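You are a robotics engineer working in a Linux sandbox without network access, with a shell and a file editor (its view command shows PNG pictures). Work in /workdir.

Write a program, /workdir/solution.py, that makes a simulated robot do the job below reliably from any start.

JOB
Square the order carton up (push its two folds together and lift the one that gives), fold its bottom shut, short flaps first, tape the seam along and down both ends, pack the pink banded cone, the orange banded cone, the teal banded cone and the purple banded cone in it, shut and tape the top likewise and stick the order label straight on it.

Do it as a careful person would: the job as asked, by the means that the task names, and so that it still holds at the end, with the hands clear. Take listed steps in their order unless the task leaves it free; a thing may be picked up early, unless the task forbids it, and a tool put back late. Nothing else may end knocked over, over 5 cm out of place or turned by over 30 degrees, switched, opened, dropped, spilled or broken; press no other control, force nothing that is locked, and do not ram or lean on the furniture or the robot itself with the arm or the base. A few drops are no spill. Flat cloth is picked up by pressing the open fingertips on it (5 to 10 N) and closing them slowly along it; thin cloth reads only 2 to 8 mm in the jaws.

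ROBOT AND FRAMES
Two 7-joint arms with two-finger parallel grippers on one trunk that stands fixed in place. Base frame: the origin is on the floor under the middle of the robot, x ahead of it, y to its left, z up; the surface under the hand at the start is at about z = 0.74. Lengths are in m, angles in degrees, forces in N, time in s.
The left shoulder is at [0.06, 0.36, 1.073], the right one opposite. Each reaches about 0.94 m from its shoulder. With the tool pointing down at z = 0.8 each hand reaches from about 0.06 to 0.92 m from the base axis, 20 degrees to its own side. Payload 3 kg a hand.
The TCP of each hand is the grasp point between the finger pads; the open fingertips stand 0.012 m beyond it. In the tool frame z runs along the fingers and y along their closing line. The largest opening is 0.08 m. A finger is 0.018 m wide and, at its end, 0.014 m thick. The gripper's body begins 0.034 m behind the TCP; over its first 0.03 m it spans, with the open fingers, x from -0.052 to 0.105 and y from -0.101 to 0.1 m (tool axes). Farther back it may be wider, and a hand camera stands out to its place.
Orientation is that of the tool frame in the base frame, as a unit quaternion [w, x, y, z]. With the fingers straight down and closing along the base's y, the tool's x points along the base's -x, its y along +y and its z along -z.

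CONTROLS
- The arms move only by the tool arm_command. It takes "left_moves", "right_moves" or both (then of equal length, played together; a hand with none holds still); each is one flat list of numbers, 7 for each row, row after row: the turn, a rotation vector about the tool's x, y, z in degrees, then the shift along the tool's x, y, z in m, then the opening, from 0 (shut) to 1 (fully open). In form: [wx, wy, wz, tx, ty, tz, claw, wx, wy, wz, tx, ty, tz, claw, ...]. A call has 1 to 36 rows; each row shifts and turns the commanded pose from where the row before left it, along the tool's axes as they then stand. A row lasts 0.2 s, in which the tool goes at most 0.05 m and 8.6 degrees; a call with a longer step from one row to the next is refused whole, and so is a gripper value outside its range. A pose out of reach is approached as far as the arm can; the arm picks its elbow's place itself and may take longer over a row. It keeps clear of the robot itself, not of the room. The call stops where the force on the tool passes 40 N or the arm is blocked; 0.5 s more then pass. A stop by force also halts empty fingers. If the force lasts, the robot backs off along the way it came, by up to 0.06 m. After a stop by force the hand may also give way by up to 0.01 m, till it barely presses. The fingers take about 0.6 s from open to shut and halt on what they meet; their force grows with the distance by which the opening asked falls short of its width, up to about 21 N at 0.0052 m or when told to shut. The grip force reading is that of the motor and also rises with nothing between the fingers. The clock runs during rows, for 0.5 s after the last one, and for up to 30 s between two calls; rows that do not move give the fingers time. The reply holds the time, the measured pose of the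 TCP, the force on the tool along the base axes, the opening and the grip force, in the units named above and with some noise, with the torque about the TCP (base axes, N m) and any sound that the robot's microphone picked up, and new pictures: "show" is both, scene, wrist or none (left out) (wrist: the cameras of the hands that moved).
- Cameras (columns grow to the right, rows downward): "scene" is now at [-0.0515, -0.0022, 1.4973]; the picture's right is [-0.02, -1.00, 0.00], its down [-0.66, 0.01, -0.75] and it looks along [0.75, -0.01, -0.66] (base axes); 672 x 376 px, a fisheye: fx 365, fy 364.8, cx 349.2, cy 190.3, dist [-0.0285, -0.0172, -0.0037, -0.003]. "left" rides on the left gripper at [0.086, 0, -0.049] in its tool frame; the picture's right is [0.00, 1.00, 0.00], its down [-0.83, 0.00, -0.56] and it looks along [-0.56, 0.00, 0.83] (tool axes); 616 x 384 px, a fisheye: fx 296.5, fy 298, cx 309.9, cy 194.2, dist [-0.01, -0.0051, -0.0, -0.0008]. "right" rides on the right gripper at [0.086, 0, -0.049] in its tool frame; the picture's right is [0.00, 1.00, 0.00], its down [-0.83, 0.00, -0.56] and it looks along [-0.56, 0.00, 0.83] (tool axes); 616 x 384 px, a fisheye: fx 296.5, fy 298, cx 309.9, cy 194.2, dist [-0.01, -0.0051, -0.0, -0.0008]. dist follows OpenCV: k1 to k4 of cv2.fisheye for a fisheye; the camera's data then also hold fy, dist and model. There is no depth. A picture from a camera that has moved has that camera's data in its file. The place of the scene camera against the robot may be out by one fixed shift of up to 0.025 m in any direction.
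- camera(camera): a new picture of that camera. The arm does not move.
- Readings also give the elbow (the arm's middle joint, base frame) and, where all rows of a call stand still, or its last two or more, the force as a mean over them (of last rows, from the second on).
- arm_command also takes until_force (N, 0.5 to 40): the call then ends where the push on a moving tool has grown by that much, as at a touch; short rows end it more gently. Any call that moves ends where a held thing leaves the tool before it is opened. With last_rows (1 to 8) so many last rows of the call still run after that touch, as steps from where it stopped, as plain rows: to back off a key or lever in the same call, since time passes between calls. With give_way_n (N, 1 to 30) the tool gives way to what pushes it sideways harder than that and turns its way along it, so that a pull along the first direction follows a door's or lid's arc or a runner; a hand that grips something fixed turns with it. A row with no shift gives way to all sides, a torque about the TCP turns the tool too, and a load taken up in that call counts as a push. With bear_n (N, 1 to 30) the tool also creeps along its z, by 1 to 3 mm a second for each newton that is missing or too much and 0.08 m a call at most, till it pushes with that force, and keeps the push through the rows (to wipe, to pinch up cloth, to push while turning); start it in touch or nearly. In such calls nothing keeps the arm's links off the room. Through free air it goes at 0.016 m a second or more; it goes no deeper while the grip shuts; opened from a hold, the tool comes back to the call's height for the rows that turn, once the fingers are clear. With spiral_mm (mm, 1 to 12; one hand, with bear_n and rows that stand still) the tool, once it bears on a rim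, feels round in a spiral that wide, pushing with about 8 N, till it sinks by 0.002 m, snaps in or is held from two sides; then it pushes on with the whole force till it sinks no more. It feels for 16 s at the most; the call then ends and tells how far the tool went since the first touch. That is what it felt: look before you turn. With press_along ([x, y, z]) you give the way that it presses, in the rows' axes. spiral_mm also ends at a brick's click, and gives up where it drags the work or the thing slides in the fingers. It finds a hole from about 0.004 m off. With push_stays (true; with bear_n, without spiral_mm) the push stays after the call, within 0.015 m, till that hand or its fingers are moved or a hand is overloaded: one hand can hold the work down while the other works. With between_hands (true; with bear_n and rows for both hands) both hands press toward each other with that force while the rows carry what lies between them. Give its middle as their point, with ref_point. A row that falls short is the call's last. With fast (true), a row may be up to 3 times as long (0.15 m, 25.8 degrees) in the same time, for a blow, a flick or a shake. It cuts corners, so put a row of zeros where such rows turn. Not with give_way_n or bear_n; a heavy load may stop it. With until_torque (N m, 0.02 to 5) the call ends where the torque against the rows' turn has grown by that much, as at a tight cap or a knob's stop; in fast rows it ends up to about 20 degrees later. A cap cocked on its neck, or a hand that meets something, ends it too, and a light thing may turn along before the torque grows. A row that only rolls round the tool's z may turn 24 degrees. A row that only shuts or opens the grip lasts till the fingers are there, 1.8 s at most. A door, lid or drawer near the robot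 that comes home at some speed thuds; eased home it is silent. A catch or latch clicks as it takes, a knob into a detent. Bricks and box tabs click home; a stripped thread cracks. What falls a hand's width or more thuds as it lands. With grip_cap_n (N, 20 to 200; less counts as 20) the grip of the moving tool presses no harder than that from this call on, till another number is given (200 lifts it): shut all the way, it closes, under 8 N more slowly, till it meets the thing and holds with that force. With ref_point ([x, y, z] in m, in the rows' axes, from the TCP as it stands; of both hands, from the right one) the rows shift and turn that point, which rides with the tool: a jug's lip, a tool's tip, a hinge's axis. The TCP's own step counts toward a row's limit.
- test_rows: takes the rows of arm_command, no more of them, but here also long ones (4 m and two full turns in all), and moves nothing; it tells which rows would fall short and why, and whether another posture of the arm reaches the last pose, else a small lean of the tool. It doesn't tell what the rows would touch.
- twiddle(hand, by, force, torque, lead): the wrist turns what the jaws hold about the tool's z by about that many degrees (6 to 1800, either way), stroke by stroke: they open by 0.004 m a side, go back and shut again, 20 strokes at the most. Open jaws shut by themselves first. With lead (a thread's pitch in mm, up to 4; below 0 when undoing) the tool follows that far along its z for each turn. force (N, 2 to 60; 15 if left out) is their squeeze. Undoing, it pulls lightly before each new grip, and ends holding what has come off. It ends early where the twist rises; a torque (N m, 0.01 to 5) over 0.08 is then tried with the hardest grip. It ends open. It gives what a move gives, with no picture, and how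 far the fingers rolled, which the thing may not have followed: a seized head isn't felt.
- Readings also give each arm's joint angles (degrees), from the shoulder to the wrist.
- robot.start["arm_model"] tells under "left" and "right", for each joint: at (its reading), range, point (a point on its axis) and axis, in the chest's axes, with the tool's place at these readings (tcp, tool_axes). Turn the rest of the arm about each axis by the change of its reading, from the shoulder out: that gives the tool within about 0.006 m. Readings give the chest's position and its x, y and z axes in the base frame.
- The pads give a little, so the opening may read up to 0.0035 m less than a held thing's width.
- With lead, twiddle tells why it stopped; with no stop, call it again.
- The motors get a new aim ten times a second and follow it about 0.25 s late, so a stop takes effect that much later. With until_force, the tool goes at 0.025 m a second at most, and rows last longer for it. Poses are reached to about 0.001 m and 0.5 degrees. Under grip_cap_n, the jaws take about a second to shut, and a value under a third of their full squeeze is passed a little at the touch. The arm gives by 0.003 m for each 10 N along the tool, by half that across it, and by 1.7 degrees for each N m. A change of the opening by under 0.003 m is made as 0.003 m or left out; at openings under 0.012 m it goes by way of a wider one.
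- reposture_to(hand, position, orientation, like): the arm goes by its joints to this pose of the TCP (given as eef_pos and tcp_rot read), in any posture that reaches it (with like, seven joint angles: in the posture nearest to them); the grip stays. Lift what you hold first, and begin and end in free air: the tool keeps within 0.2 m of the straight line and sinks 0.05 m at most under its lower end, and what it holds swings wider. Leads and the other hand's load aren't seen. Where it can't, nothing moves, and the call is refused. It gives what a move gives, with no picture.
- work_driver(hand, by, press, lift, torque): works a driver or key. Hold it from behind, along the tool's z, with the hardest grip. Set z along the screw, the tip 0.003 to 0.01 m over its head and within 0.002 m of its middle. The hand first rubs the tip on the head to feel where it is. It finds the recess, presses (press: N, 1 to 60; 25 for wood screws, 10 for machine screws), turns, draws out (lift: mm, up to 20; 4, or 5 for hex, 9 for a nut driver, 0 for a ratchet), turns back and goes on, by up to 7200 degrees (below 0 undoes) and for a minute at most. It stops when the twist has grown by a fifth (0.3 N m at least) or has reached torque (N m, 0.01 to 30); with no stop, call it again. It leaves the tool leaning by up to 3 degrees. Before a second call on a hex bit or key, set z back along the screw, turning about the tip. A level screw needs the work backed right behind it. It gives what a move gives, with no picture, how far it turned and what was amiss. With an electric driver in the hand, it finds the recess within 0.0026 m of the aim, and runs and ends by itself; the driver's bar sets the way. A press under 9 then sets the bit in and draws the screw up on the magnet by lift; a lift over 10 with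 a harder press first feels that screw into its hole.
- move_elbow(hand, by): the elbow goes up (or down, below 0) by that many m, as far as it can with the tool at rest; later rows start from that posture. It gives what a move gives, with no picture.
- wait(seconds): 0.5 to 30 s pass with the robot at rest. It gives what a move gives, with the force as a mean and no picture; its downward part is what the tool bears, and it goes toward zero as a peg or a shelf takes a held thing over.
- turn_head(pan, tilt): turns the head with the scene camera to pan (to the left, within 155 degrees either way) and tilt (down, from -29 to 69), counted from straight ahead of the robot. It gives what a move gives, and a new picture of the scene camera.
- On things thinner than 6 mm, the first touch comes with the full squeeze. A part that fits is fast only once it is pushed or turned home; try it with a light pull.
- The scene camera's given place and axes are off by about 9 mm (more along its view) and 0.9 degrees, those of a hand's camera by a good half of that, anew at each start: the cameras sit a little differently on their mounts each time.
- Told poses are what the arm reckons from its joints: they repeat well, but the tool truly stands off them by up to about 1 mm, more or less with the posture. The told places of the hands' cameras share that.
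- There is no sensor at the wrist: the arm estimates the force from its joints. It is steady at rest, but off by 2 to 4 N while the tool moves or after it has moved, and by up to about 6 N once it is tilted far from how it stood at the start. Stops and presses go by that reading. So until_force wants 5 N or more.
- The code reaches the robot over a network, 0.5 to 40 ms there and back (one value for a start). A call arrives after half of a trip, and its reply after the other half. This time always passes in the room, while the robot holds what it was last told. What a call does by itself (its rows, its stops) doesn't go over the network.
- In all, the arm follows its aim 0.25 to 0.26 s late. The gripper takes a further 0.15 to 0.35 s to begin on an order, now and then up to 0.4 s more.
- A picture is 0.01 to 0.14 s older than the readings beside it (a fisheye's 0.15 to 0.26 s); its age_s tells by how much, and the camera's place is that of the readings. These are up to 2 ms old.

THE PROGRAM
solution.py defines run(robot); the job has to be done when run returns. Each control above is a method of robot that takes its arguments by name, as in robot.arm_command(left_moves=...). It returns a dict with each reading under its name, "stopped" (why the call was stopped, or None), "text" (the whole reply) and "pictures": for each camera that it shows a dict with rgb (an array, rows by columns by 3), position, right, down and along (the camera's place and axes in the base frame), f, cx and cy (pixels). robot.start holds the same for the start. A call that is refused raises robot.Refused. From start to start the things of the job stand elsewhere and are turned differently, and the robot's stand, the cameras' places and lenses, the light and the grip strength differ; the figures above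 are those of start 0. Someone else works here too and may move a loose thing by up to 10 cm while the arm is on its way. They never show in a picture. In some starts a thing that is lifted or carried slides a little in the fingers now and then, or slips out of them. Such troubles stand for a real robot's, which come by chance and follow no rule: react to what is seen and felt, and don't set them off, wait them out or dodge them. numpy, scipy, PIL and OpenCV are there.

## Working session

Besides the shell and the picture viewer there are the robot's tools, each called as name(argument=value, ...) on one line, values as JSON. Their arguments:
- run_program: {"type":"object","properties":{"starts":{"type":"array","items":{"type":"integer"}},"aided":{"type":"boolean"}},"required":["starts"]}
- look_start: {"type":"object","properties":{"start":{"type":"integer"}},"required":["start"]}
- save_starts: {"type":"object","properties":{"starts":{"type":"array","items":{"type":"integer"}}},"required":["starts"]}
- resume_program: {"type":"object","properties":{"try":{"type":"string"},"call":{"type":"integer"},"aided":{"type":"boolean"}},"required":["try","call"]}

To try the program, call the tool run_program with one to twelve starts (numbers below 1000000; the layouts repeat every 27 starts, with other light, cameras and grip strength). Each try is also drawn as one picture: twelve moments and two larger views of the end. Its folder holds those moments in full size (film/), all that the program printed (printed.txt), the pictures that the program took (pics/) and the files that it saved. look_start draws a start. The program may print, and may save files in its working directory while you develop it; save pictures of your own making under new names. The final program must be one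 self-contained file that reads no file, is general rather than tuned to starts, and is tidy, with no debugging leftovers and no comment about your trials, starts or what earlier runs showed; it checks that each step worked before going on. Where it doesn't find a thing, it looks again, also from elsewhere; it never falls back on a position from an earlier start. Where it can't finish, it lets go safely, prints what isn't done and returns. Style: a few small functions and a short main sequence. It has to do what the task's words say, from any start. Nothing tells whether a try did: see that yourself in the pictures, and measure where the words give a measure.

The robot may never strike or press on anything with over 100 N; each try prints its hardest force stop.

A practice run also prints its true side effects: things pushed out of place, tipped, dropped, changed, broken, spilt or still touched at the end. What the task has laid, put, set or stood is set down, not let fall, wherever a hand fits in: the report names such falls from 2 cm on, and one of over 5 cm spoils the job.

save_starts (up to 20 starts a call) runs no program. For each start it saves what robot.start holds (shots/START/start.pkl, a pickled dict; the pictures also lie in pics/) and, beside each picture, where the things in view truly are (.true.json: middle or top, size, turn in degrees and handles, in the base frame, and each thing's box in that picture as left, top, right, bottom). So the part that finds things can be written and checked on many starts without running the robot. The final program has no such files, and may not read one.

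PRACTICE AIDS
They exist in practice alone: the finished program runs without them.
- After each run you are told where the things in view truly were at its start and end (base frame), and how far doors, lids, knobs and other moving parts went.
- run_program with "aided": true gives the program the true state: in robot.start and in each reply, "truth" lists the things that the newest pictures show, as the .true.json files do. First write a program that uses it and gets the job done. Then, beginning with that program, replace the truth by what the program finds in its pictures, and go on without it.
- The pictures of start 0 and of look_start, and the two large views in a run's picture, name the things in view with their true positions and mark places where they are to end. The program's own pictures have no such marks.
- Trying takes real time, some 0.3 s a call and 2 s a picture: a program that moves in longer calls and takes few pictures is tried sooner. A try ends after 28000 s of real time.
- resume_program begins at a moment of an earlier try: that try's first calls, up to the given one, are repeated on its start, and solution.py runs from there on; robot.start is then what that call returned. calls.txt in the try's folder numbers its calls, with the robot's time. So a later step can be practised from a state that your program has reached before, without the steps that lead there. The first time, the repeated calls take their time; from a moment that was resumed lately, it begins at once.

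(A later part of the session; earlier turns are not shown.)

View /workdir/v/a.png

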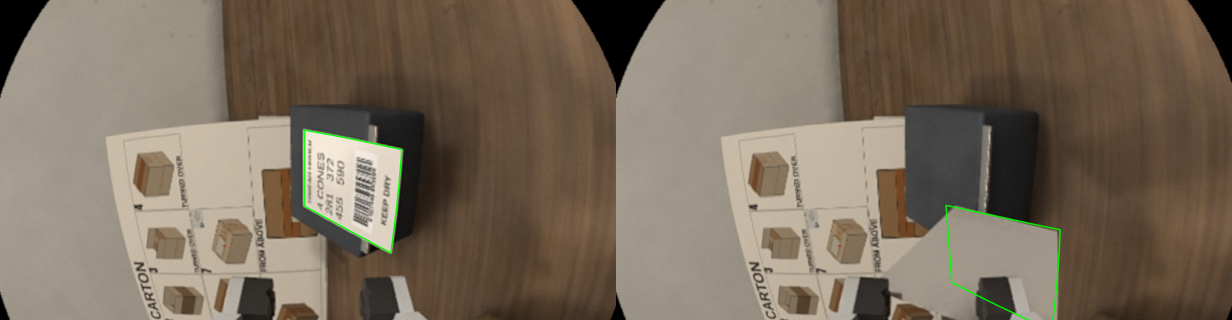

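```bash
cd /workdir; wc -l src/*.py; cat src/a_core.py src/d_paths.py
```

```text
  283 src/a_core.py
  303 src/b_see.py
  163 src/c_room.py
  162 src/d_paths.py
   90 src/dbg.py
  263 src/e_steps.py
  259 src/f_seal.py
   49 src/g_main.py
    3 src/t1.py
 1575 total
"""Squares up the order carton, tapes its bottom, packs four cones, tapes its top and labels it."""
from collections import namedtuple
from contextlib import suppress
from functools import reduce
from itertools import combinations

import cv2
import numpy as np
from scipy import ndimage, optimize
from scipy.spatial.transform import Rotation

X, Y, Z = np.eye(3)
SIDE = {"left": 1, "right": -1}
TABLE = 0.74
CRUISE = 1.13                    # a hand at this height clears everything on the table
TIP = 0.012                      # the fingertips stand this far beyond the TCP
LENS = np.array([0.086, 0, -0.049])
LENS_AXES = np.array([[0, -0.8268, -0.5625], [1, 0, 0], [0, -0.5625, 0.8268]])


class Failed(Exception):
    """A step could not be done."""


# ---------------------------------------------------------------- geometry

def vec(*values):
    return np.array(values, float)


def unit(v):
    return np.asarray(v, float) / np.linalg.norm(v)


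def sin(degrees):
    return np.sin(np.radians(degrees))


def cos(degrees):
    return np.cos(np.radians(degrees))


def rot(axis, degrees):
    return Rotation.from_rotvec(unit(axis) * np.radians(degrees)).as_matrix()


def frame(z, x):
    """The tool's axes with the fingers along z and the camera's side toward x."""
    z = unit(z)
    x = unit(x - z * np.dot(x, z))
    return np.column_stack([x, np.cross(z, x), z])


def tip_pose(point, axes):
    return point - TIP * axes[:, 2], axes


def raised(pose, by):
    return pose[0] + Z * by, pose[1]


def pair(*poses):
    """A path of the left hand about a thing's middle, with the right hand opposite."""
    half = rot(Z, 180)
    return {"left": list(poses), "right": [(half @ point, half @ axes) for point, axes in poses]}


def above(paths, by):
    """The first pose of each path, raised."""
    return {hand: [raised(path[0], by)] for hand, path in paths.items()}


def joined(*parts):
    return {hand: [pose for part in parts for pose in part.get(hand, [])] for hand in SIDE
            if any(hand in part for part in parts)}


def view_pose(eye, target, down):
    """The tool's pose that has its camera at eye, looking at target."""
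    along = unit(target - eye)
    down = unit(down - along * np.dot(down, along))
    axes = np.column_stack([np.cross(down, along), down, along]) @ LENS_AXES.T
    return eye - axes @ LENS, frame(axes[:, 2], axes[:, 0])


class Spot(namedtuple("Spot", "x y yaw z", defaults=(0.0, TABLE))):
    """A level frame: s is its forward axis and t the one to its left."""

    @property
    def s(self):
        return vec(cos(self.yaw), sin(self.yaw), 0)

    @property
    def t(self):
        return vec(-sin(self.yaw), cos(self.yaw), 0)

    def at(self, s=0.0, t=0.0, z=0.0):
        return vec(self.x, self.y, self.z + z) + self.s * s + self.t * t

    def place(self, points):
        return self.at() + np.asarray(points) @ np.array([self.s, self.t, Z])

    def local(self, points):
        return (np.asarray(points) - self.at()) @ np.array([self.s, self.t, Z]).T

    def pose(self, pose):
        return self.place(pose[0]), rot(Z, self.yaw) @ pose[1]

    def paths(self, paths):
        return {hand: [self.pose(pose) for pose in path] for hand, path in paths.items()}

    def shifted(self, s=0.0, t=0.0, turn=0.0, z=0.0):
        return Spot(*self.at(s, t)[:2], self.yaw + turn, self.z + z)

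    def toward(self, other, part):
        return Spot(*(vec(*self) * (1 - part) + vec(*other) * part))

    def near(self, other, distance, degrees):
        return np.hypot(self.x - other.x, self.y - other.y) < distance and abs(self.yaw - other.yaw) < degrees


def between(start, end, count):
    return [start.toward(end, part) for part in np.linspace(0, 1, count + 1)[1:]]


# ---------------------------------------------------------------- the robot

class Arm:
    """The kinematics of one arm, to choose a posture that lasts through a whole path."""

    def __init__(self, start, hand):
        model, chest = start["arm_model"][hand], np.array(start["chest position"])
        self.home, self.limits = np.array(model["at"]), np.array(model["range"]) + [4, -4]
        self.points, self.axes = np.array(model["point"]) + chest, np.array([unit(a) for a in model["axis"]])
        self.tool = np.array(model["tcp"]) + chest, np.array(model["tool_axes"]).T

    def forward(self, joints):
        turn, shift, points, axes = np.eye(3), np.zeros(3), [], []
        steps = Rotation.from_rotvec(self.axes * np.radians(joints - self.home)[:, None]).as_matrix()
        for axis, point, step in zip(self.axes, self.points, steps):
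            points.append(turn @ point + shift)
            axes.append(turn @ axis)
            turn, shift = turn @ step, shift + turn @ (point - step @ point)
        return turn @ self.tool[0] + shift, turn @ self.tool[1], np.array(points), np.array(axes)

    def inverse(self, pose, joints):
        for _ in range(30):
            tcp, tool, points, axes = self.forward(joints)
            error = np.r_[pose[0] - tcp, 0.3 * Rotation.from_matrix(pose[1] @ tool.T).as_rotvec()]
            jacobian = np.vstack([np.cross(axes, tcp - points).T, 0.3 * axes.T])
            inverse = jacobian.T @ np.linalg.inv(jacobian @ jacobian.T + 1e-4 * np.eye(6))
            elbow_up = vec(0, 0, -0.3 * np.radians(joints[2]), 0, 0, 0, 0)
            step = np.degrees(inverse @ error + (np.eye(7) - inverse @ jacobian) @ elbow_up)
            joints = np.clip(joints + step * min(1, 25 / (np.abs(step).max() + 1e-9)), *self.limits.T)
            if np.abs(step).max() < 0.2:
                break
        return joints, np.linalg.norm(error)

    def posture(self, path):
        """The joint angles at the path's first pose from which the rest is the easiest."""
        choices = []
        for seed in ((10, 15, 0, 115, roll, 60, spin) for roll in (-90, 0, 90) for spin in (-150, -45, 60)):
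            joints = first = self.inverse(path[0], vec(*seed))[0]
            cost = 0
            for pose in path:
                joints, error = self.inverse(pose, joints)
                margin = min((joints - self.limits[:, 0]).min(), (self.limits[:, 1] - joints).min())
                cost += 100 * error + (abs(joints[2]) + abs(joints[4])) / 300 + max(0, 16 - margin) / 30
            choices.append((cost, list(first)))
        return min(choices)[1]


class Bot:
    """The robot, moved by poses (position, axes) in the base frame."""

    def __init__(self, robot):
        self.robot, self.reply, self.heard = robot, robot.start, ""
        self.arms = {hand: Arm(robot.start, hand) for hand in SIDE}
        self.aim = {hand: self.pose(hand) for hand in SIDE}
        self.claw = {hand: min(1.0, self.opening(hand) / 0.08) for hand in SIDE}
        self.mount = {hand: np.zeros(6) for hand in SIDE}
        self.white = {hand: np.zeros(3) for hand in SIDE}
        self.pinning = None      # the hand that has to stay where it is, holding flaps down

    def pose(self, hand):
        w, *xyz = self.reply[hand + "_tcp_rot"]
        return vec(*self.reply[hand + "_eef_pos"]), Rotation.from_quat([*xyz, w]).as_matrix()

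    def force(self, hand):
        return vec(*self.reply[hand + "_force"])

    def opening(self, hand):
        return self.reply[hand + "_opening"]

    def lag(self, hand):
        """How far the hand stands off its commanded place."""
        return self.pose(hand)[0] - self.aim[hand][0]

    def call(self, control, **arguments):
        self.reply = getattr(self.robot, control)(**arguments)
        self.heard += "".join(line for line in self.reply["text"].splitlines() if line.startswith("heard"))
        return not self.reply["stopped"]

    def rows(self, paths, step, turn):
        """Straight paths cut into rows of equal number: for each hand a list of (row, pose after it)."""
        now, rows = dict(self.aim), {hand: [] for hand in paths}
        for goals in zip(*paths.values()):
            legs = {hand: (goal[0] - now[hand][0], Rotation.from_matrix(now[hand][1].T @ goal[1]).as_rotvec())
                    for hand, goal in zip(paths, goals)}
            count = int(max(max(np.linalg.norm(shift) / step, np.degrees(np.linalg.norm(spin)) / turn)
                            for shift, spin in legs.values()) * 0.999) + 1
            for hand, (shift, spin) in legs.items():
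                for _ in range(count):
                    position, axes = now[hand]
                    now[hand] = position + shift / count, axes @ Rotation.from_rotvec(spin / count).as_matrix()
                    rows[hand].append(([*np.degrees(spin / count), *(axes.T @ shift / count), self.claw[hand]], now[hand]))
        return rows

    def move(self, paths, step=0.045, turn=8, claw=None, again=True, **options):
        """Plays a pose or a list of poses for each hand named; False if that was stopped."""
        paths = {hand: path if isinstance(path, list) else [path] for hand, path in paths.items()}
        if claw is not None:
            self.claw.update(dict.fromkeys(paths, claw))
        rows = self.rows(paths, step, turn)
        moves = {hand + "_moves": [float(v) for row, _ in rows[hand][:36] for v in row] for hand in rows}
        free = self.call("arm_command", **moves, **options)
        astray = [hand for hand in rows if not free or hand + " hand out of reach" in self.reply["text"]]
        self.aim.update({hand: self.pose(hand) if hand in astray else rows[hand][:36][-1][1] for hand in rows})
        rest = {hand: [pose for _, pose in rows[hand][36:]] for hand in rows}
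        if free and any(rest.values()):
            return self.move(rest, step, turn, **options)
        if free and astray and again:
            return self.move({hand: path[-1] for hand, path in paths.items()}, step, turn, again=False, **options)
        return free

    def shift(self, shifts, **options):
        return self.move({hand: (self.aim[hand][0] + by, self.aim[hand][1]) for hand, by in shifts.items()}, **options)

    def grip(self, hand, claw):
        self.shift({hand: 0 * Z}, claw=claw)
        return self.opening(hand)

    def clear(self, busy=SIDE):
        """Takes the hands up and out to their own sides, above everything on the table; an idle one goes farther out."""
        self.move({hand: [raised(pose, max(0, CRUISE - pose[0][2])), (self.perch(hand, 0.27 if hand in busy else 0.45), pose[1])]
                   for hand, pose in self.aim.items() if hand != self.pinning})

    @staticmethod
    def perch(hand, aside):
        return vec(0.5, aside * SIDE[hand], 1.18)

    def fly(self, paths, claw=None):
        """Goes by way of the perch to the first pose of each path, in a posture that suits the whole path."""
        paths = {hand: path if isinstance(path, list) else [path] for hand, path in paths.items()}
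        self.clear(paths)
        for hand, path in paths.items():
            pose = self.perch(hand, 0.27 if len(paths) > 1 else np.clip(path[0][0][1] * SIDE[hand], 0.1, 0.4)), path[0][1]
            x, y, z, w = Rotation.from_matrix(pose[1]).as_quat().tolist()
            try:
                free = self.call("reposture_to", hand=hand, position=pose[0].tolist(), orientation=[w, x, y, z],
                                 like=[float(v) for v in self.arms[hand].posture([pose] + path)])
                self.aim[hand] = pose if free else self.pose(hand)
            except self.robot.Refused:
                self.move({hand: pose})
        return self.move({hand: path[0] for hand, path in paths.items()}, claw=claw)

    def press(self, ways, force, stiffness, reach):
        """Moves the hands along their ways till they push with that force; False if nothing resists within reach."""
        def push():
            return np.mean([-self.force(hand) @ way for hand, way in ways.items()])

        free, gone = push(), 0
        while push() - free < force - 1.5:
            step = (force - push() + free) / stiffness
            gone += step
            if gone > reach or not self.shift({hand: way * step for hand, way in ways.items()}, step=0.004):
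                return False
        return True

    def picture(self, hand):
        self.call("wait", seconds=0.5)
        data = self.robot.camera(camera=hand)["pictures"][hand]
        return Picture(data, self.mount[hand], self.white[hand])


# ---------------------------------------------------------------- paths, each in the frame of the thing it works on

def slanted(way, degrees, x):
    """The tool's axes with the fingers along a level way, dipped by that much."""
    return frame(way * cos(degrees) - Z * sin(degrees), x)


def footprint(points):
    """Points all over a carton with these corners, below the table's top so that its edge counts too."""
    inner = [point * part for point in points for part in (0, 0.5)]
    return np.vstack(outline(*points, points[0], piece=0.09) + inner) * [1, 1, 0] - 0.05 * Z


def drag_paths(up):
    """Shut fingertips on both ends of the flat carton."""
    return pair(tip_pose(vec(0, 0.15, 0.014 + up), rot(X, 8) @ frame(-Z, Y)))


def fold_paths(angle, gap):
    """Fingertips against the folds of the lying carton that is opened by the angle.

    The fingers lean so that the left ones push only the lower sheet and the right ones only the upper.
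    The left hand gives way as the rising wall meets its palm."""
    def tip(side, t, z, lean):
        axes = rot(X, lean) @ frame(-Z, Y * side)
        return [tip_pose(vec(0, side * (t + gap), z) + 0.009 * axes[:, 0], axes)]

    palm = max(0, 0.034 - 0.055 * cos(angle) / sin(angle))
    height = 0.15 * sin(angle) + np.interp(angle, (10, 30, 55, 86), (0.002, -0.004, -0.005, -0.007))
    return {"left": tip(1, 0.183 + palm, 0.002 + palm / 2, -6),
            "right": tip(-1, 0.033 + 0.15 * cos(angle) + 0.008 * sin(angle), height, np.interp(angle, (12, 45), (-8, 0)))}


def pinch_path(angle, side):
    """The hand of that side on its way to the upper bottom flap of the lying carton."""
    point, axes = vec(-0.117, 0.12 - 0.15 * cos(angle), 0.012 + 0.15 * sin(angle)), slanted(X, 35, Y * side) @ rot(Y, 15)
    ready = point - 0.05 * axes[:, 2], axes
    return [raised(ready, 0.06), ready, (point, axes)]


def stand_path(angle, side):
    point, axes = pinch_path(angle, side)[-1]
    pivot = vec(0.135, point[1], 0)
    return [(pivot + rot(Y, turn) @ (point - pivot) - X * 0.2 * turn / 90 + Z * min(0.015, turn / 1000),
             rot(Y, turn * 55 / 90) @ axes) for turn in np.linspace(7.5, 90, 12)]


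def diagonal(angle):
    """Half the standing carton's diagonal between its first folds, and its turn from the long walls."""
    corner = corners(angle, 0)[0]
    return np.linalg.norm(corner), np.degrees(np.arctan2(corner[1], corner[0]))


def corner_pose(angle, gap=0.0):
    """Shut fingertips on a fold of the standing carton, whose diagonal lies along t."""
    return tip_pose(vec(0, diagonal(angle)[0] + 0.002 + gap, 0.16), slanted(-Y, 12, Z))


def clasp(height, gap, roll=0.0, dip=7):
    """Fingertips on both long walls, with the hands rolled about t; to lift, nearly level so that their pads bear."""
    return {hand: [tip_pose(vec(0, (0.08 + gap) * side, height), rot(Y, roll) @ slanted(-Y * side, dip * cos(roll), Z))]
            for hand, side in SIDE.items()}


def flap_pose(hinge, out, angle, radius, axes, face, gap=0.0, finger=0):
    """Fingertips on the outer (face 1) or inner (-1) side of a flap that is folded inward by that angle."""
    along, normal = Z * cos(angle) - out * sin(angle), (out * cos(angle) + Z * sin(angle)) * face
    gap += 0.002 + 0.009 * abs(normal @ axes[:, 0]) + 0.007 * abs(normal @ axes[:, 1])
    if face > 0:
        lean = np.degrees(np.arcsin(-axes[:, 2] @ out))
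        gap += (FLAP - radius) * np.tan(np.radians(max(0, -angle - lean)))
    return tip_pose(hinge + radius * along + gap * normal + finger * 0.047 * axes[:, 1] * np.sign(axes[:, 1] @ out), axes)


def short_pose(top, angle, face, gap=0.0):
    axes = rot(Y, 5) @ frame(-Z, Y * cos(20) + X * sin(20))
    radius = np.interp(angle, (0, 90, 170), (0.058, 0.04, 0.033))
    return flap_pose(vec(0.107, 0, top - 0.004), X, angle, radius, axes, face, gap, finger=1)


def long_pose(top, angle, face, gap=0.0):
    axes = slanted(-Y, 27 if face > 0 else 75, Y)
    return flap_pose(vec(0, 0.077, top), Y, angle, np.interp(angle, (0, 90), (0.058, 0.038)), axes, face, gap)


def pin_pose(top, s, t, heading, lean, up):
    """Fingertips on the shut flaps, pointing toward the heading."""
    way = rot(Z, heading) @ X
    return tip_pose(vec(s, t, top + 0.002 + 0.009 * sin(lean) + up), slanted(way, 90 - lean, -way))


ROLLER = vec(0.184, 0.034, 0)    # the tape gun's roller, from the grasp on its handle
HUB = vec(0.0772, -0.027, -0.0246)    # and the middle of its roll's upper face
PRYING = 0.00035                 # the jaws open by this for each degree that the handle is twisted between them
WAY_IN = [(0.03, 0.06, 0, 0.14), (-0.06, 0.04, 0, 0.04), (-0.135, 0.03, -3), (-0.135, -0.05, -3)]
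NEAR_END = [(-0.12, -depth, -3) for depth in (0.05, 0.03, 0.01)]    # the roller's places and leans on the end walls
FAR_END = [(0.12, -depth, 58) for depth in (0.012, 0.031, 0.05)]
DROOP = 14                       # the gun's weight turns it in the jaws, by up to twice this
GUN = np.vstack([ring(ROLLER + Z * z, 0.012, 4) for z in (-0.03, 0.03)] + [ring(vec(0.077, -0.026, z), 0.056) for z in (-0.03, 0.03)]
                + [lattice((-0.11, -0.06), (-0.012, 0.012), 0)]) @ rot(Y, DROOP)


def roller_pose(top, s, z, lean, t=0.0, slide=0.0, droop=DROOP, pry=0.0):
    """The left hand with the gun's roller at s along the seam and z over it, the handle leaning forward.

    The gun has slid along the jaws, drooped between them and pried them apart by the last three."""
    axes = rot(Y, lean) @ frame(-Y, -Z)
    return vec(s, t, top + z) - axes @ (ROLLER + X * slide), axes @ rot(Z, pry) @ rot(Y, droop)


def handle_pose(up=0.0, ahead=0.0):
    """The left hand round the lying gun's handle, leaning back so that its camera can see the roll."""
    return vec(ahead - 0.182, 0.033, 0.03 + up), frame(-Z, X) @ rot(Y, 8)


def packing_poses(s, t):
    """The axes to take a cone with, and the pose that stands it there with the hand clear of the walls."""
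    axes, lean = rot(X, 333 * t - 5) @ frame(-Z, -Y), rot(Y, -7 * np.sign(s))
    return axes, (vec(s, t, 0.008) + lean @ Z * 0.086, lean @ axes)


def label_pose(point, dip):
    return point, slanted(X, dip, -Y) @ rot(Y, 15)


def lay_path():
    """The label's near end, as the label is rolled down beside the seam."""
    steps = [(0.057 - 0.106 * cos(slope), 0.106 * sin(slope), dip) for slope, dip in ((44, 35), (36, 35), (28, 38), (20, 42))]
    return [label_pose(vec(s, -0.037, UPRIGHT + 0.002 + z), dip) for s, z, dip in steps + [(-0.043, 0.03, 48)]]


# What a step wants room for, how the carton may be turned for it, and what is to be taken from beside the carton.
Need = namedtuple("Need", "paths body yaws takes", defaults=(None,))
BOX = footprint(corners(90, 0))
FLAT = np.vstack(rectangle((-0.135, 0.135), (-0.183, 0.183), 0) + [lattice((-0.07, 0, 0.07), np.linspace(-0.12, 0.12, 5), 0)])
STANDING = Spot(0, 0.03, 0, 0).paths({"right": pinch_path(29, -1) + stand_path(29, -1)[::4]})    # opening moves it to the left
OPENING = Need(joined(fold_paths(2, 0.01), fold_paths(86, 0), STANDING),
               np.vstack([FLAT, lattice((-0.11, 0.09), (-0.07, 0.17), -0.05), vec(-0.02, -0.19, -0.05)]), (-50, 28))
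LABELLING = Need(joined({"right": lay_path()}, clasp(0.095, 0.025, dip=45)), BOX, (-15, 25), "label")
LIFTING = Need(joined(*[clasp(height, gap, -180) for height, gap in ((0.155, 0.025), (0.117, 0.025), (0.117, 0))]), BOX, (-12, 20))
LOWERING = Need(joined(clasp(0.08, 0.025), clasp(0.08, 0)), BOX, (-12, 20))


def sealing(top):
    first = 0 if top == INVERTED else -55
    gun = {"left": [roller_pose(top, *place) for place in (*WAY_IN[::3], (-0.1, 0.01, 12), (0.125, -0.05, 58))]}
    flaps = pair(raised(short_pose(top, first / 2, 1, 0.012), 0.035), long_pose(top, first, 1, 0.015))
    return Need(joined(gun, flaps), np.vstack([BOX, swept(gun, GUN)]), (-4, 20), "gun")


SQUARING_TURN = 15               # the carton is turned to the right by this much while it is squared


def squaring():
    """In the frame that has the squared carton's diagonal along t."""
    start, square = Spot(0, 0, SQUARING_TURN, 0), Spot(0, 0, 90 - diagonal(90)[1], 0)
    thin, wide = (Spot(0, 0, 90 - diagonal(angle)[1], 0).place(footprint(corners(angle, 0))) for angle in (22, 125))
    paths = joined(start.paths(pair(corner_pose(22, 0.04))), pair(corner_pose(80, 0.04)),
                   square.paths(pair(raised(short_pose(INVERTED, 0, 1, 0.012), 0.035), short_pose(INVERTED, 170, 1))))
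    return Need(paths, np.vstack([start.place(thin), start.place(wide) + 0.06 * Z, wide + 0.06 * Z, square.place(BOX)]), (-35, -10))
```

```bash
cd /workdir; cat src/e_steps.py src/g_main.py
```

```text
# ---------------------------------------------------------------- the steps

BENCH = Spot(0.56, 0.06, 10)     # where both arms work best on the carton, if there is room


def must(condition, what):
    if not condition:
        raise Failed(what)


def attempts(what, count=3):
    """Tries to be left by a return or break once the step has worked."""
    yield from range(count)
    raise Failed(what)


def pick_cone(room, colour, height, choices, goal):
    """Takes a cone by its yarn, with the choice of the tool's axes that suits best, and lifts it."""
    bot, start = room.bot, room.spots[colour]
    axes = min(choices, key=lambda axes: room.tightness((start.at(z=height), axes), colour))
    bot.fly({"right": [(start.at(z=0.19), axes), (start.at(z=height), axes), (goal.at(z=0.2), axes)]}, claw=0.85)
    spot = room.approach(colour, "right", lambda spot: (spot.at(z=0.14), axes))
    if not spot.near(start, 0.03, 180):
        return pick_cone(room, colour, height, choices, goal)
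    lift_cone(bot, (spot.at(z=height), axes))
    return axes


def lift_cone(bot, pose):
    if not (bot.move({"right": pose}, until_force=7) and 0.025 < bot.grip("right", 0) < 0.045
            and bot.shift({"right": Z * 0.115}) and bot.opening("right") > 0.025):
        bot.grip("right", 0.85)
        raise Failed("the cone could not be taken")


def put_cone(bot, pose, claw, height):
    """Carries the held cone at that height over its place and lowers it there."""
    over = raised(pose, height)
    up = raised(bot.aim["right"], over[0][2] - bot.aim["right"][0][2])
    bot.move({"right": [up, over]})
    must(bot.opening("right") > 0.025, "the cone was lost on the way")
    if bot.move({"right": raised(pose, 0.045)}):
        bot.move({"right": raised(pose, -0.001)}, until_force=6)
    held = bot.opening("right") > 0.025
    bot.grip("right", claw)
    bot.shift({"right": Z * height})
    must(held, "the cone was lost on the way")


def free_places(room):
    """Bare places on the table's right end, apart from each other."""
    grid, places = level_grid(TABLE, 0.01, (room.spots["edge"].x, 0.85), (-0.8, -0.3)), []
    bare = np.nan_to_num([picture.sample(grid, "wood") for picture in room.pictures]).max(0)
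    free = (ndimage.distance_transform_edt(np.pad(blur(bare, 1) > 0.5, 1))[1:-1, 1:-1] > 5) & (grid[..., 1] < -0.46)
    for point in sorted(grid[free], key=lambda point: np.linalg.norm((point[:2] - (0.52, -0.47)) * (1, 1.5))):
        others = places + [room.spots[colour] for colour in CONES if colour in room.spots]
        if not any(other.near(Spot(*point[:2]), 0.105, 180) for other in others):
            places.append(Spot(*point[:2]))
    return places


def recover_cone(room, colour):
    """Finds a cone that was lost. If it lies on its side, takes it aslant and stands it up on a free place."""
    bot, hold = room.bot, (vec(0.0225, 0, 0.018), slanted(-X, 50, Z))
    for _ in attempts("the %s cone could not be stood up again" % colour, 4):
        spot = room.search(colour, 0)
        fit = locate(room.overhead(spot, 0.38), fallen_shape(colour), spot, (0.08, 0.08, 180))
        if fit.cover < 0.75:
            return
        ends = [place.shifted(turn=turn) for place in free_places(room)[:6] for turn in (0, -30, 30, -60, 60)]
        upright = Z * 0.07, rot(Y, -95) @ hold[1]
        end = min(ends, key=lambda end: room.tightness(end.pose(upright), colour))
        with suppress(Failed):
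            bot.fly(fit.spot.paths({"right": [raised(hold, 0.2), hold]}), claw=0.85)
            bot.move({"right": fit.spot.pose(raised(hold, 0.05))})
            lift_cone(bot, fit.spot.pose(hold))
            bot.fly(end.paths({"right": [raised(upright, 0.2), upright]}))
            put_cone(bot, end.pose(upright), 0.85, 0.14)
            room.spots[colour] = end._replace(yaw=0)
            return


def cone_attempts(room, colour, what):
    """Tries at a step with a cone, which is looked for anew after each one that fails."""
    for attempt in attempts("the %s cone could not be %s" % (colour, what), 5):
        if attempt:
            recover_cone(room, colour)
        yield


def clear_bench(room):
    """Stands the cones aside, out of the way of the work on the carton."""
    choices = [rot(Z, turn) @ frame(-Z, -X) for turn in (0, 30, -30, 60, -60, 90, -90)]
    choices += [rot(Z, turn) @ slanted(X, 62, -X) for turn in (25, 0, 50)] + [slanted(-X, 68, -X)]
    places, colours = free_places(room), [colour for colour in CONES if room.spots[colour].y > -0.46]
    must(len(places) >= len(colours), "there is no room to stand the cones aside")
    for colour, place in zip(sorted(colours, key=lambda colour: room.spots[colour].x + room.spots[colour].y), places):
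        for _ in cone_attempts(room, colour, "stood aside"):
            with suppress(Failed):
                axes = pick_cone(room, colour, 0.075, choices, place)
                put_cone(room.bot, (place.at(z=0.075), axes), 0.85, 0.12)
                room.spots[colour] = place
                break


def slide_flat(room):
    """Slides the flat carton, under both hands' fingertips, to where its folds can be reached."""
    bot = room.bot
    for attempt in attempts("the flat carton could not be slid into the open", 6):
        spot = room.look("carton", SEARCH["carton"][0]).spot
        goal, cost = room.plan(OPENING, spot)
        if cost(spot) < cost(goal) + 0.15 + 0.05 * attempt ** 2:
            return
        way = room.route(np.vstack([FLAT, lattice([-0.05], (-0.15, 0.15), -0.05)]), spot, goal)
        bot.fly(joined(spot.paths(drag_paths(0.1)), goal.paths(drag_paths(0))), claw=0)
        if bot.move(spot.paths(drag_paths(0)), step=0.03) and all(bot.press({hand: -Z}, 8, 2500, 0.02) for hand in SIDE):
            pressed = {hand: [(spot.local(bot.aim[hand][0]), path[0][1])] for hand, path in drag_paths(0).items()}
            bot.move(joined(*[place.paths(pressed) for place in way]), step=0.012, turn=3)
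            room.spots["carton"] = goal


def open_out(room):
    """Pushes the flat carton's folds together and lifts the right one, easing the push as the carton opens."""
    bot, angle = room.bot, 2
    for attempt in attempts("the carton would not open", 5):
        if angle < 8:
            slide_flat(room)
        spot = room.spots["carton"]
        ready, touch = spot.paths(fold_paths(angle, 0.01)), spot.paths(fold_paths(angle, 0))
        bot.fly(joined(above(ready, 0.12), ready, spot.paths(fold_paths(85, 0))), claw=1)
        bot.move(above(ready, 0.008), step=0.03)
        if bot.move(ready, step=0.001) and bot.move(touch, step=0.004) and \
                bot.press({"left": -spot.t, "right": spot.t}, np.interp(angle, (4, 15), (28 + 2 * attempt, 12)), 2900, 0.03):
            pressed = (bot.aim["right"][0] - touch["right"][0][0]) @ spot.t
            arc = [spot.paths(fold_paths(a, np.interp(a - angle, (6, 23), (-pressed, -0.007))))
                   for a in angle + (86 - angle) * np.linspace(0, 1, 25) ** 1.5]
            if bot.move(joined(*arc[:9]), step=0.002) and bot.move(joined(*arc[9:]), step=0.005):
                bot.move({"right": spot.paths(fold_paths(55, 0.012))["right"]}, step=0.008)
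        bot.shift({hand: (spot.t * side + Z) * 0.02 for hand, side in SIDE.items()}, step=0.006)
        angle = room.look("carton", lying_shape, (2, 60)).angle
        if angle > 19:
            return


def swing_up(room, goal):
    """Takes the opened carton by a bottom flap and stands it at the goal; False if it wasn't held all the way."""
    bot, spot, angle = room.bot, room.spots["carton"], room.angle
    hand = "right" if spot.yaw < 40 * spot.y else "left"
    path = [spot.pose(pose) for pose in pinch_path(angle, SIDE[hand])]
    swing = [spot.pose(pose) for pose in stand_path(angle, SIDE[hand])]
    hanging = spot.shifted(-0.04 + 0.076 * sin(angle), 0.076 - 0.076 * cos(angle), 90)
    hold = hanging.local(swing[-1][0]) - Z * 0.015, rot(Z, -hanging.yaw) @ swing[-1][1]
    way = room.route(footprint(corners(angle, 0)), hanging, goal)
    bot.fly({hand: path + swing[::3] + [place.pose(hold) for place in way[::3]]}, claw=0.6)
    if not (bot.move({hand: path}, until_force=10) and 0.0015 < bot.grip(hand, 0) < 0.016):
        bot.move({hand: path[::-1]}, claw=0.6)
        return False
    bot.move({hand: swing}, step=0.03)
    if bot.opening(hand) > 0.0015:
        bot.move({hand: [place.pose(raised(hold, 0.025)) for place in way]}, step=0.03, turn=5)
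    held = bot.opening(hand) > 0.0015
    if held:
        bot.move({hand: goal.pose(raised(hold, -0.002))}, until_force=6)
    bot.grip(hand, 0.5)
    bot.shift({hand: Z * 0.06})
    return held


def stand_up(room):
    """Stands the opened carton bottom up where it is to be squared."""
    wish = room.plan(sealing(INVERTED), BENCH)[0]
    place = room.plan(squaring(), Spot(wish.x, wish.y, -25))[0]
    for _ in attempts("the opened carton could not be stood up"):
        goal = place.shifted(turn=SQUARING_TURN + 90 - diagonal(room.angle)[1])
        if not swing_up(room, goal):
            with suppress(Failed):
                room.look("carton", lying_shape, (10, 60), reach=0.2)
                continue
        room.spots["carton"] = goal
        return


def square_up(room):
    """Presses the standing carton's first folds together, past square, till it stays square by itself."""
    bot, past = room.bot, 138
    for attempt in attempts("the carton would not stay square", 5):
        spot, angle = room.look("carton", tube_shape(INVERTED), (20, 120))[:2]
        if angle > 83:
            return
        past += (88 - angle) * (attempt > 0)
        start = spot.shifted(turn=diagonal(angle)[1] - 90)
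        end = room.plan(squaring(), Spot(start.x, start.y, -25))[0]
        ready = pair(raised(corner_pose(angle, 0.04), 0.14), corner_pose(angle, 0.04))
        bot.fly(joined(start.paths(ready), end.paths(pair(corner_pose(125)))), claw=0)
        bot.move(start.paths(ready))
        bot.move(start.paths(pair(corner_pose(angle, 0.005))), step=0.015)
        bot.move(start.paths(pair(corner_pose(70))), step=0.005)
        bot.move(start.paths(pair(corner_pose(120))), step=0.008)
        bot.move(joined(*[place.paths(pair(corner_pose(120))) for place in between(start, end, 4)]), step=0.02, turn=4)
        bot.move(end.paths(pair(corner_pose(past))), step=0.005)
        bot.move(end.paths(pair(corner_pose(80, 0.01), corner_pose(80, 0.04))), step=0.01)
        room.spots["carton"] = end.shifted(turn=90 - diagonal(90)[1])


def take_between(room, height, way, **lean):
    """Clasps the carton by its long walls and takes it along the way; False if it could not be clasped."""
    bot, spot = room.bot, room.spots["carton"]
    ready = spot.paths(joined(clasp(0.32, 0.04, **lean), clasp(height, 0.022, **lean)))
    bot.fly(joined(ready, {hand: path[::3] for hand, path in way.items()}), claw=1)
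    clasped = bot.move(ready) and bot.move(spot.paths(clasp(height, -0.009, **lean)), step=0.005) and \
        (bot.lag("left") - bot.lag("right")) @ spot.t > 0.008
    if clasped:
        bot.move(way, step=0.02, turn=6)
    return clasped


def unclasp(room):
    apart = unit((room.bot.aim["left"][0] - room.bot.aim["right"][0]) * [1, 1, 0])
    room.bot.shift({hand: 0.03 * side * apart for hand, side in SIDE.items()}, step=0.006)


def flip(room, goal):
    """Lifts the carton between both hands, turns it over and sets it down at the goal; False if it could not be clasped."""
    spot, height = room.spots["carton"], 0.117
    way = [place.paths(clasp(height + 0.1, -0.009, 15 * n - 180)) for n, place in enumerate([spot] + between(spot, goal, 12))]
    clasped = take_between(room, height, joined(*way, goal.paths(clasp(INVERTED - height + 0.025, -0.009))), roll=-180)
    if clasped:
        room.bot.move(goal.paths(clasp(INVERTED - height - 0.003, -0.009)), until_force=7)
        room.spots["carton"] = goal
    unclasp(room)
    return clasped


def shove(room, goal, top):
    """Slides the shut carton to the goal between both hands."""
    way = [place.paths(clasp(top - 0.028, -0.005, dip=45)) for place in room.route(BOX, room.spots["carton"], goal)]
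    if take_between(room, top - 0.028, joined(*way), dip=45):
        room.spots["carton"] = goal
    unclasp(room)


def carry(room, goal, top):
    """Takes the open carton by a long flap and sets it down at the goal."""
    bot, spot = room.bot, room.spots["carton"]
    hold, way = (vec(0, -0.077, top + 0.057), frame(-Z, -X)), room.route(BOX, spot, goal)
    bot.fly({"right": [spot.pose(raised(hold, 0.07)), goal.pose(hold)]}, claw=0.7)
    if bot.move({"right": spot.pose(hold)}, until_force=7) and 0.0015 < bot.grip("right", 0) < 0.007:
        bot.move({"right": [place.pose(raised(hold, 0.02)) for place in [spot] + way]}, step=0.02, turn=4)
        bot.move({"right": goal.pose(hold)}, until_force=6)
        room.spots["carton"] = goal
    bot.grip("right", 0.5)


def bring(room, need, top, shut):
    """Finds the carton and, unless it stands well enough, takes it to the nearest place where the need is met."""
    for _ in attempts("the carton could not be brought to a good place", 4):
        spot = room.look("carton", shut_shape(top) if shut else flaps_shape(top, Y), (-15, 25)).spot
        goal, cost = room.plan(need, spot)
        if cost(spot) < max(0.35, cost(goal) + 0.15):
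            return spot
        (shove if shut else carry)(room, goal, top)


# ---------------------------------------------------------------- the job

def begin_bottom(room):
    """The short flaps keep the carton square while it is taken to where it can be taped."""
    fold_short(room, INVERTED)
    bring(room, sealing(INVERTED), INVERTED, shut=False)


def pack_all(room):
    for colour, place in zip(CONES, PLACES):
        pack(room, colour, place)


def let_go(room):
    """Lays the gun down if it is in the hand, opens both hands and takes them up."""
    bot = room.bot
    bot.pinning = None
    with suppress(Failed):
        if bot.claw["left"] == 0 and bot.opening("left") > 0.018:
            put_gun(room)
    bot.shift(dict.fromkeys(SIDE, 0 * Z), claw=0.6)
    bot.clear()


STEPS = (("find the things", Room.find_all),
         ("stand the cones aside", clear_bench),
         ("open the carton out", open_out),
         ("stand it up", stand_up),
         ("square it", square_up),
         ("fold the short bottom flaps", begin_bottom),
         ("shut and tape the bottom", lambda room: seal(room, INVERTED)),
         ("turn the carton over", turn_over),
         ("open its top wide", splay),
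         ("pack the cones", pack_all),
         ("shut and tape the top", lambda room: seal(room, UPRIGHT)),
         ("stick the label on", stick_label))


def run(robot):
    room = Room(Bot(robot))
    for number, (_, step) in enumerate(STEPS):
        try:
            step(room)
        except (Failed, robot.Refused) as trouble:
            print("Stopped: %s. Not done: %s." % (trouble, ", ".join(name for name, _ in STEPS[number:])))
            break
    let_go(room)
```

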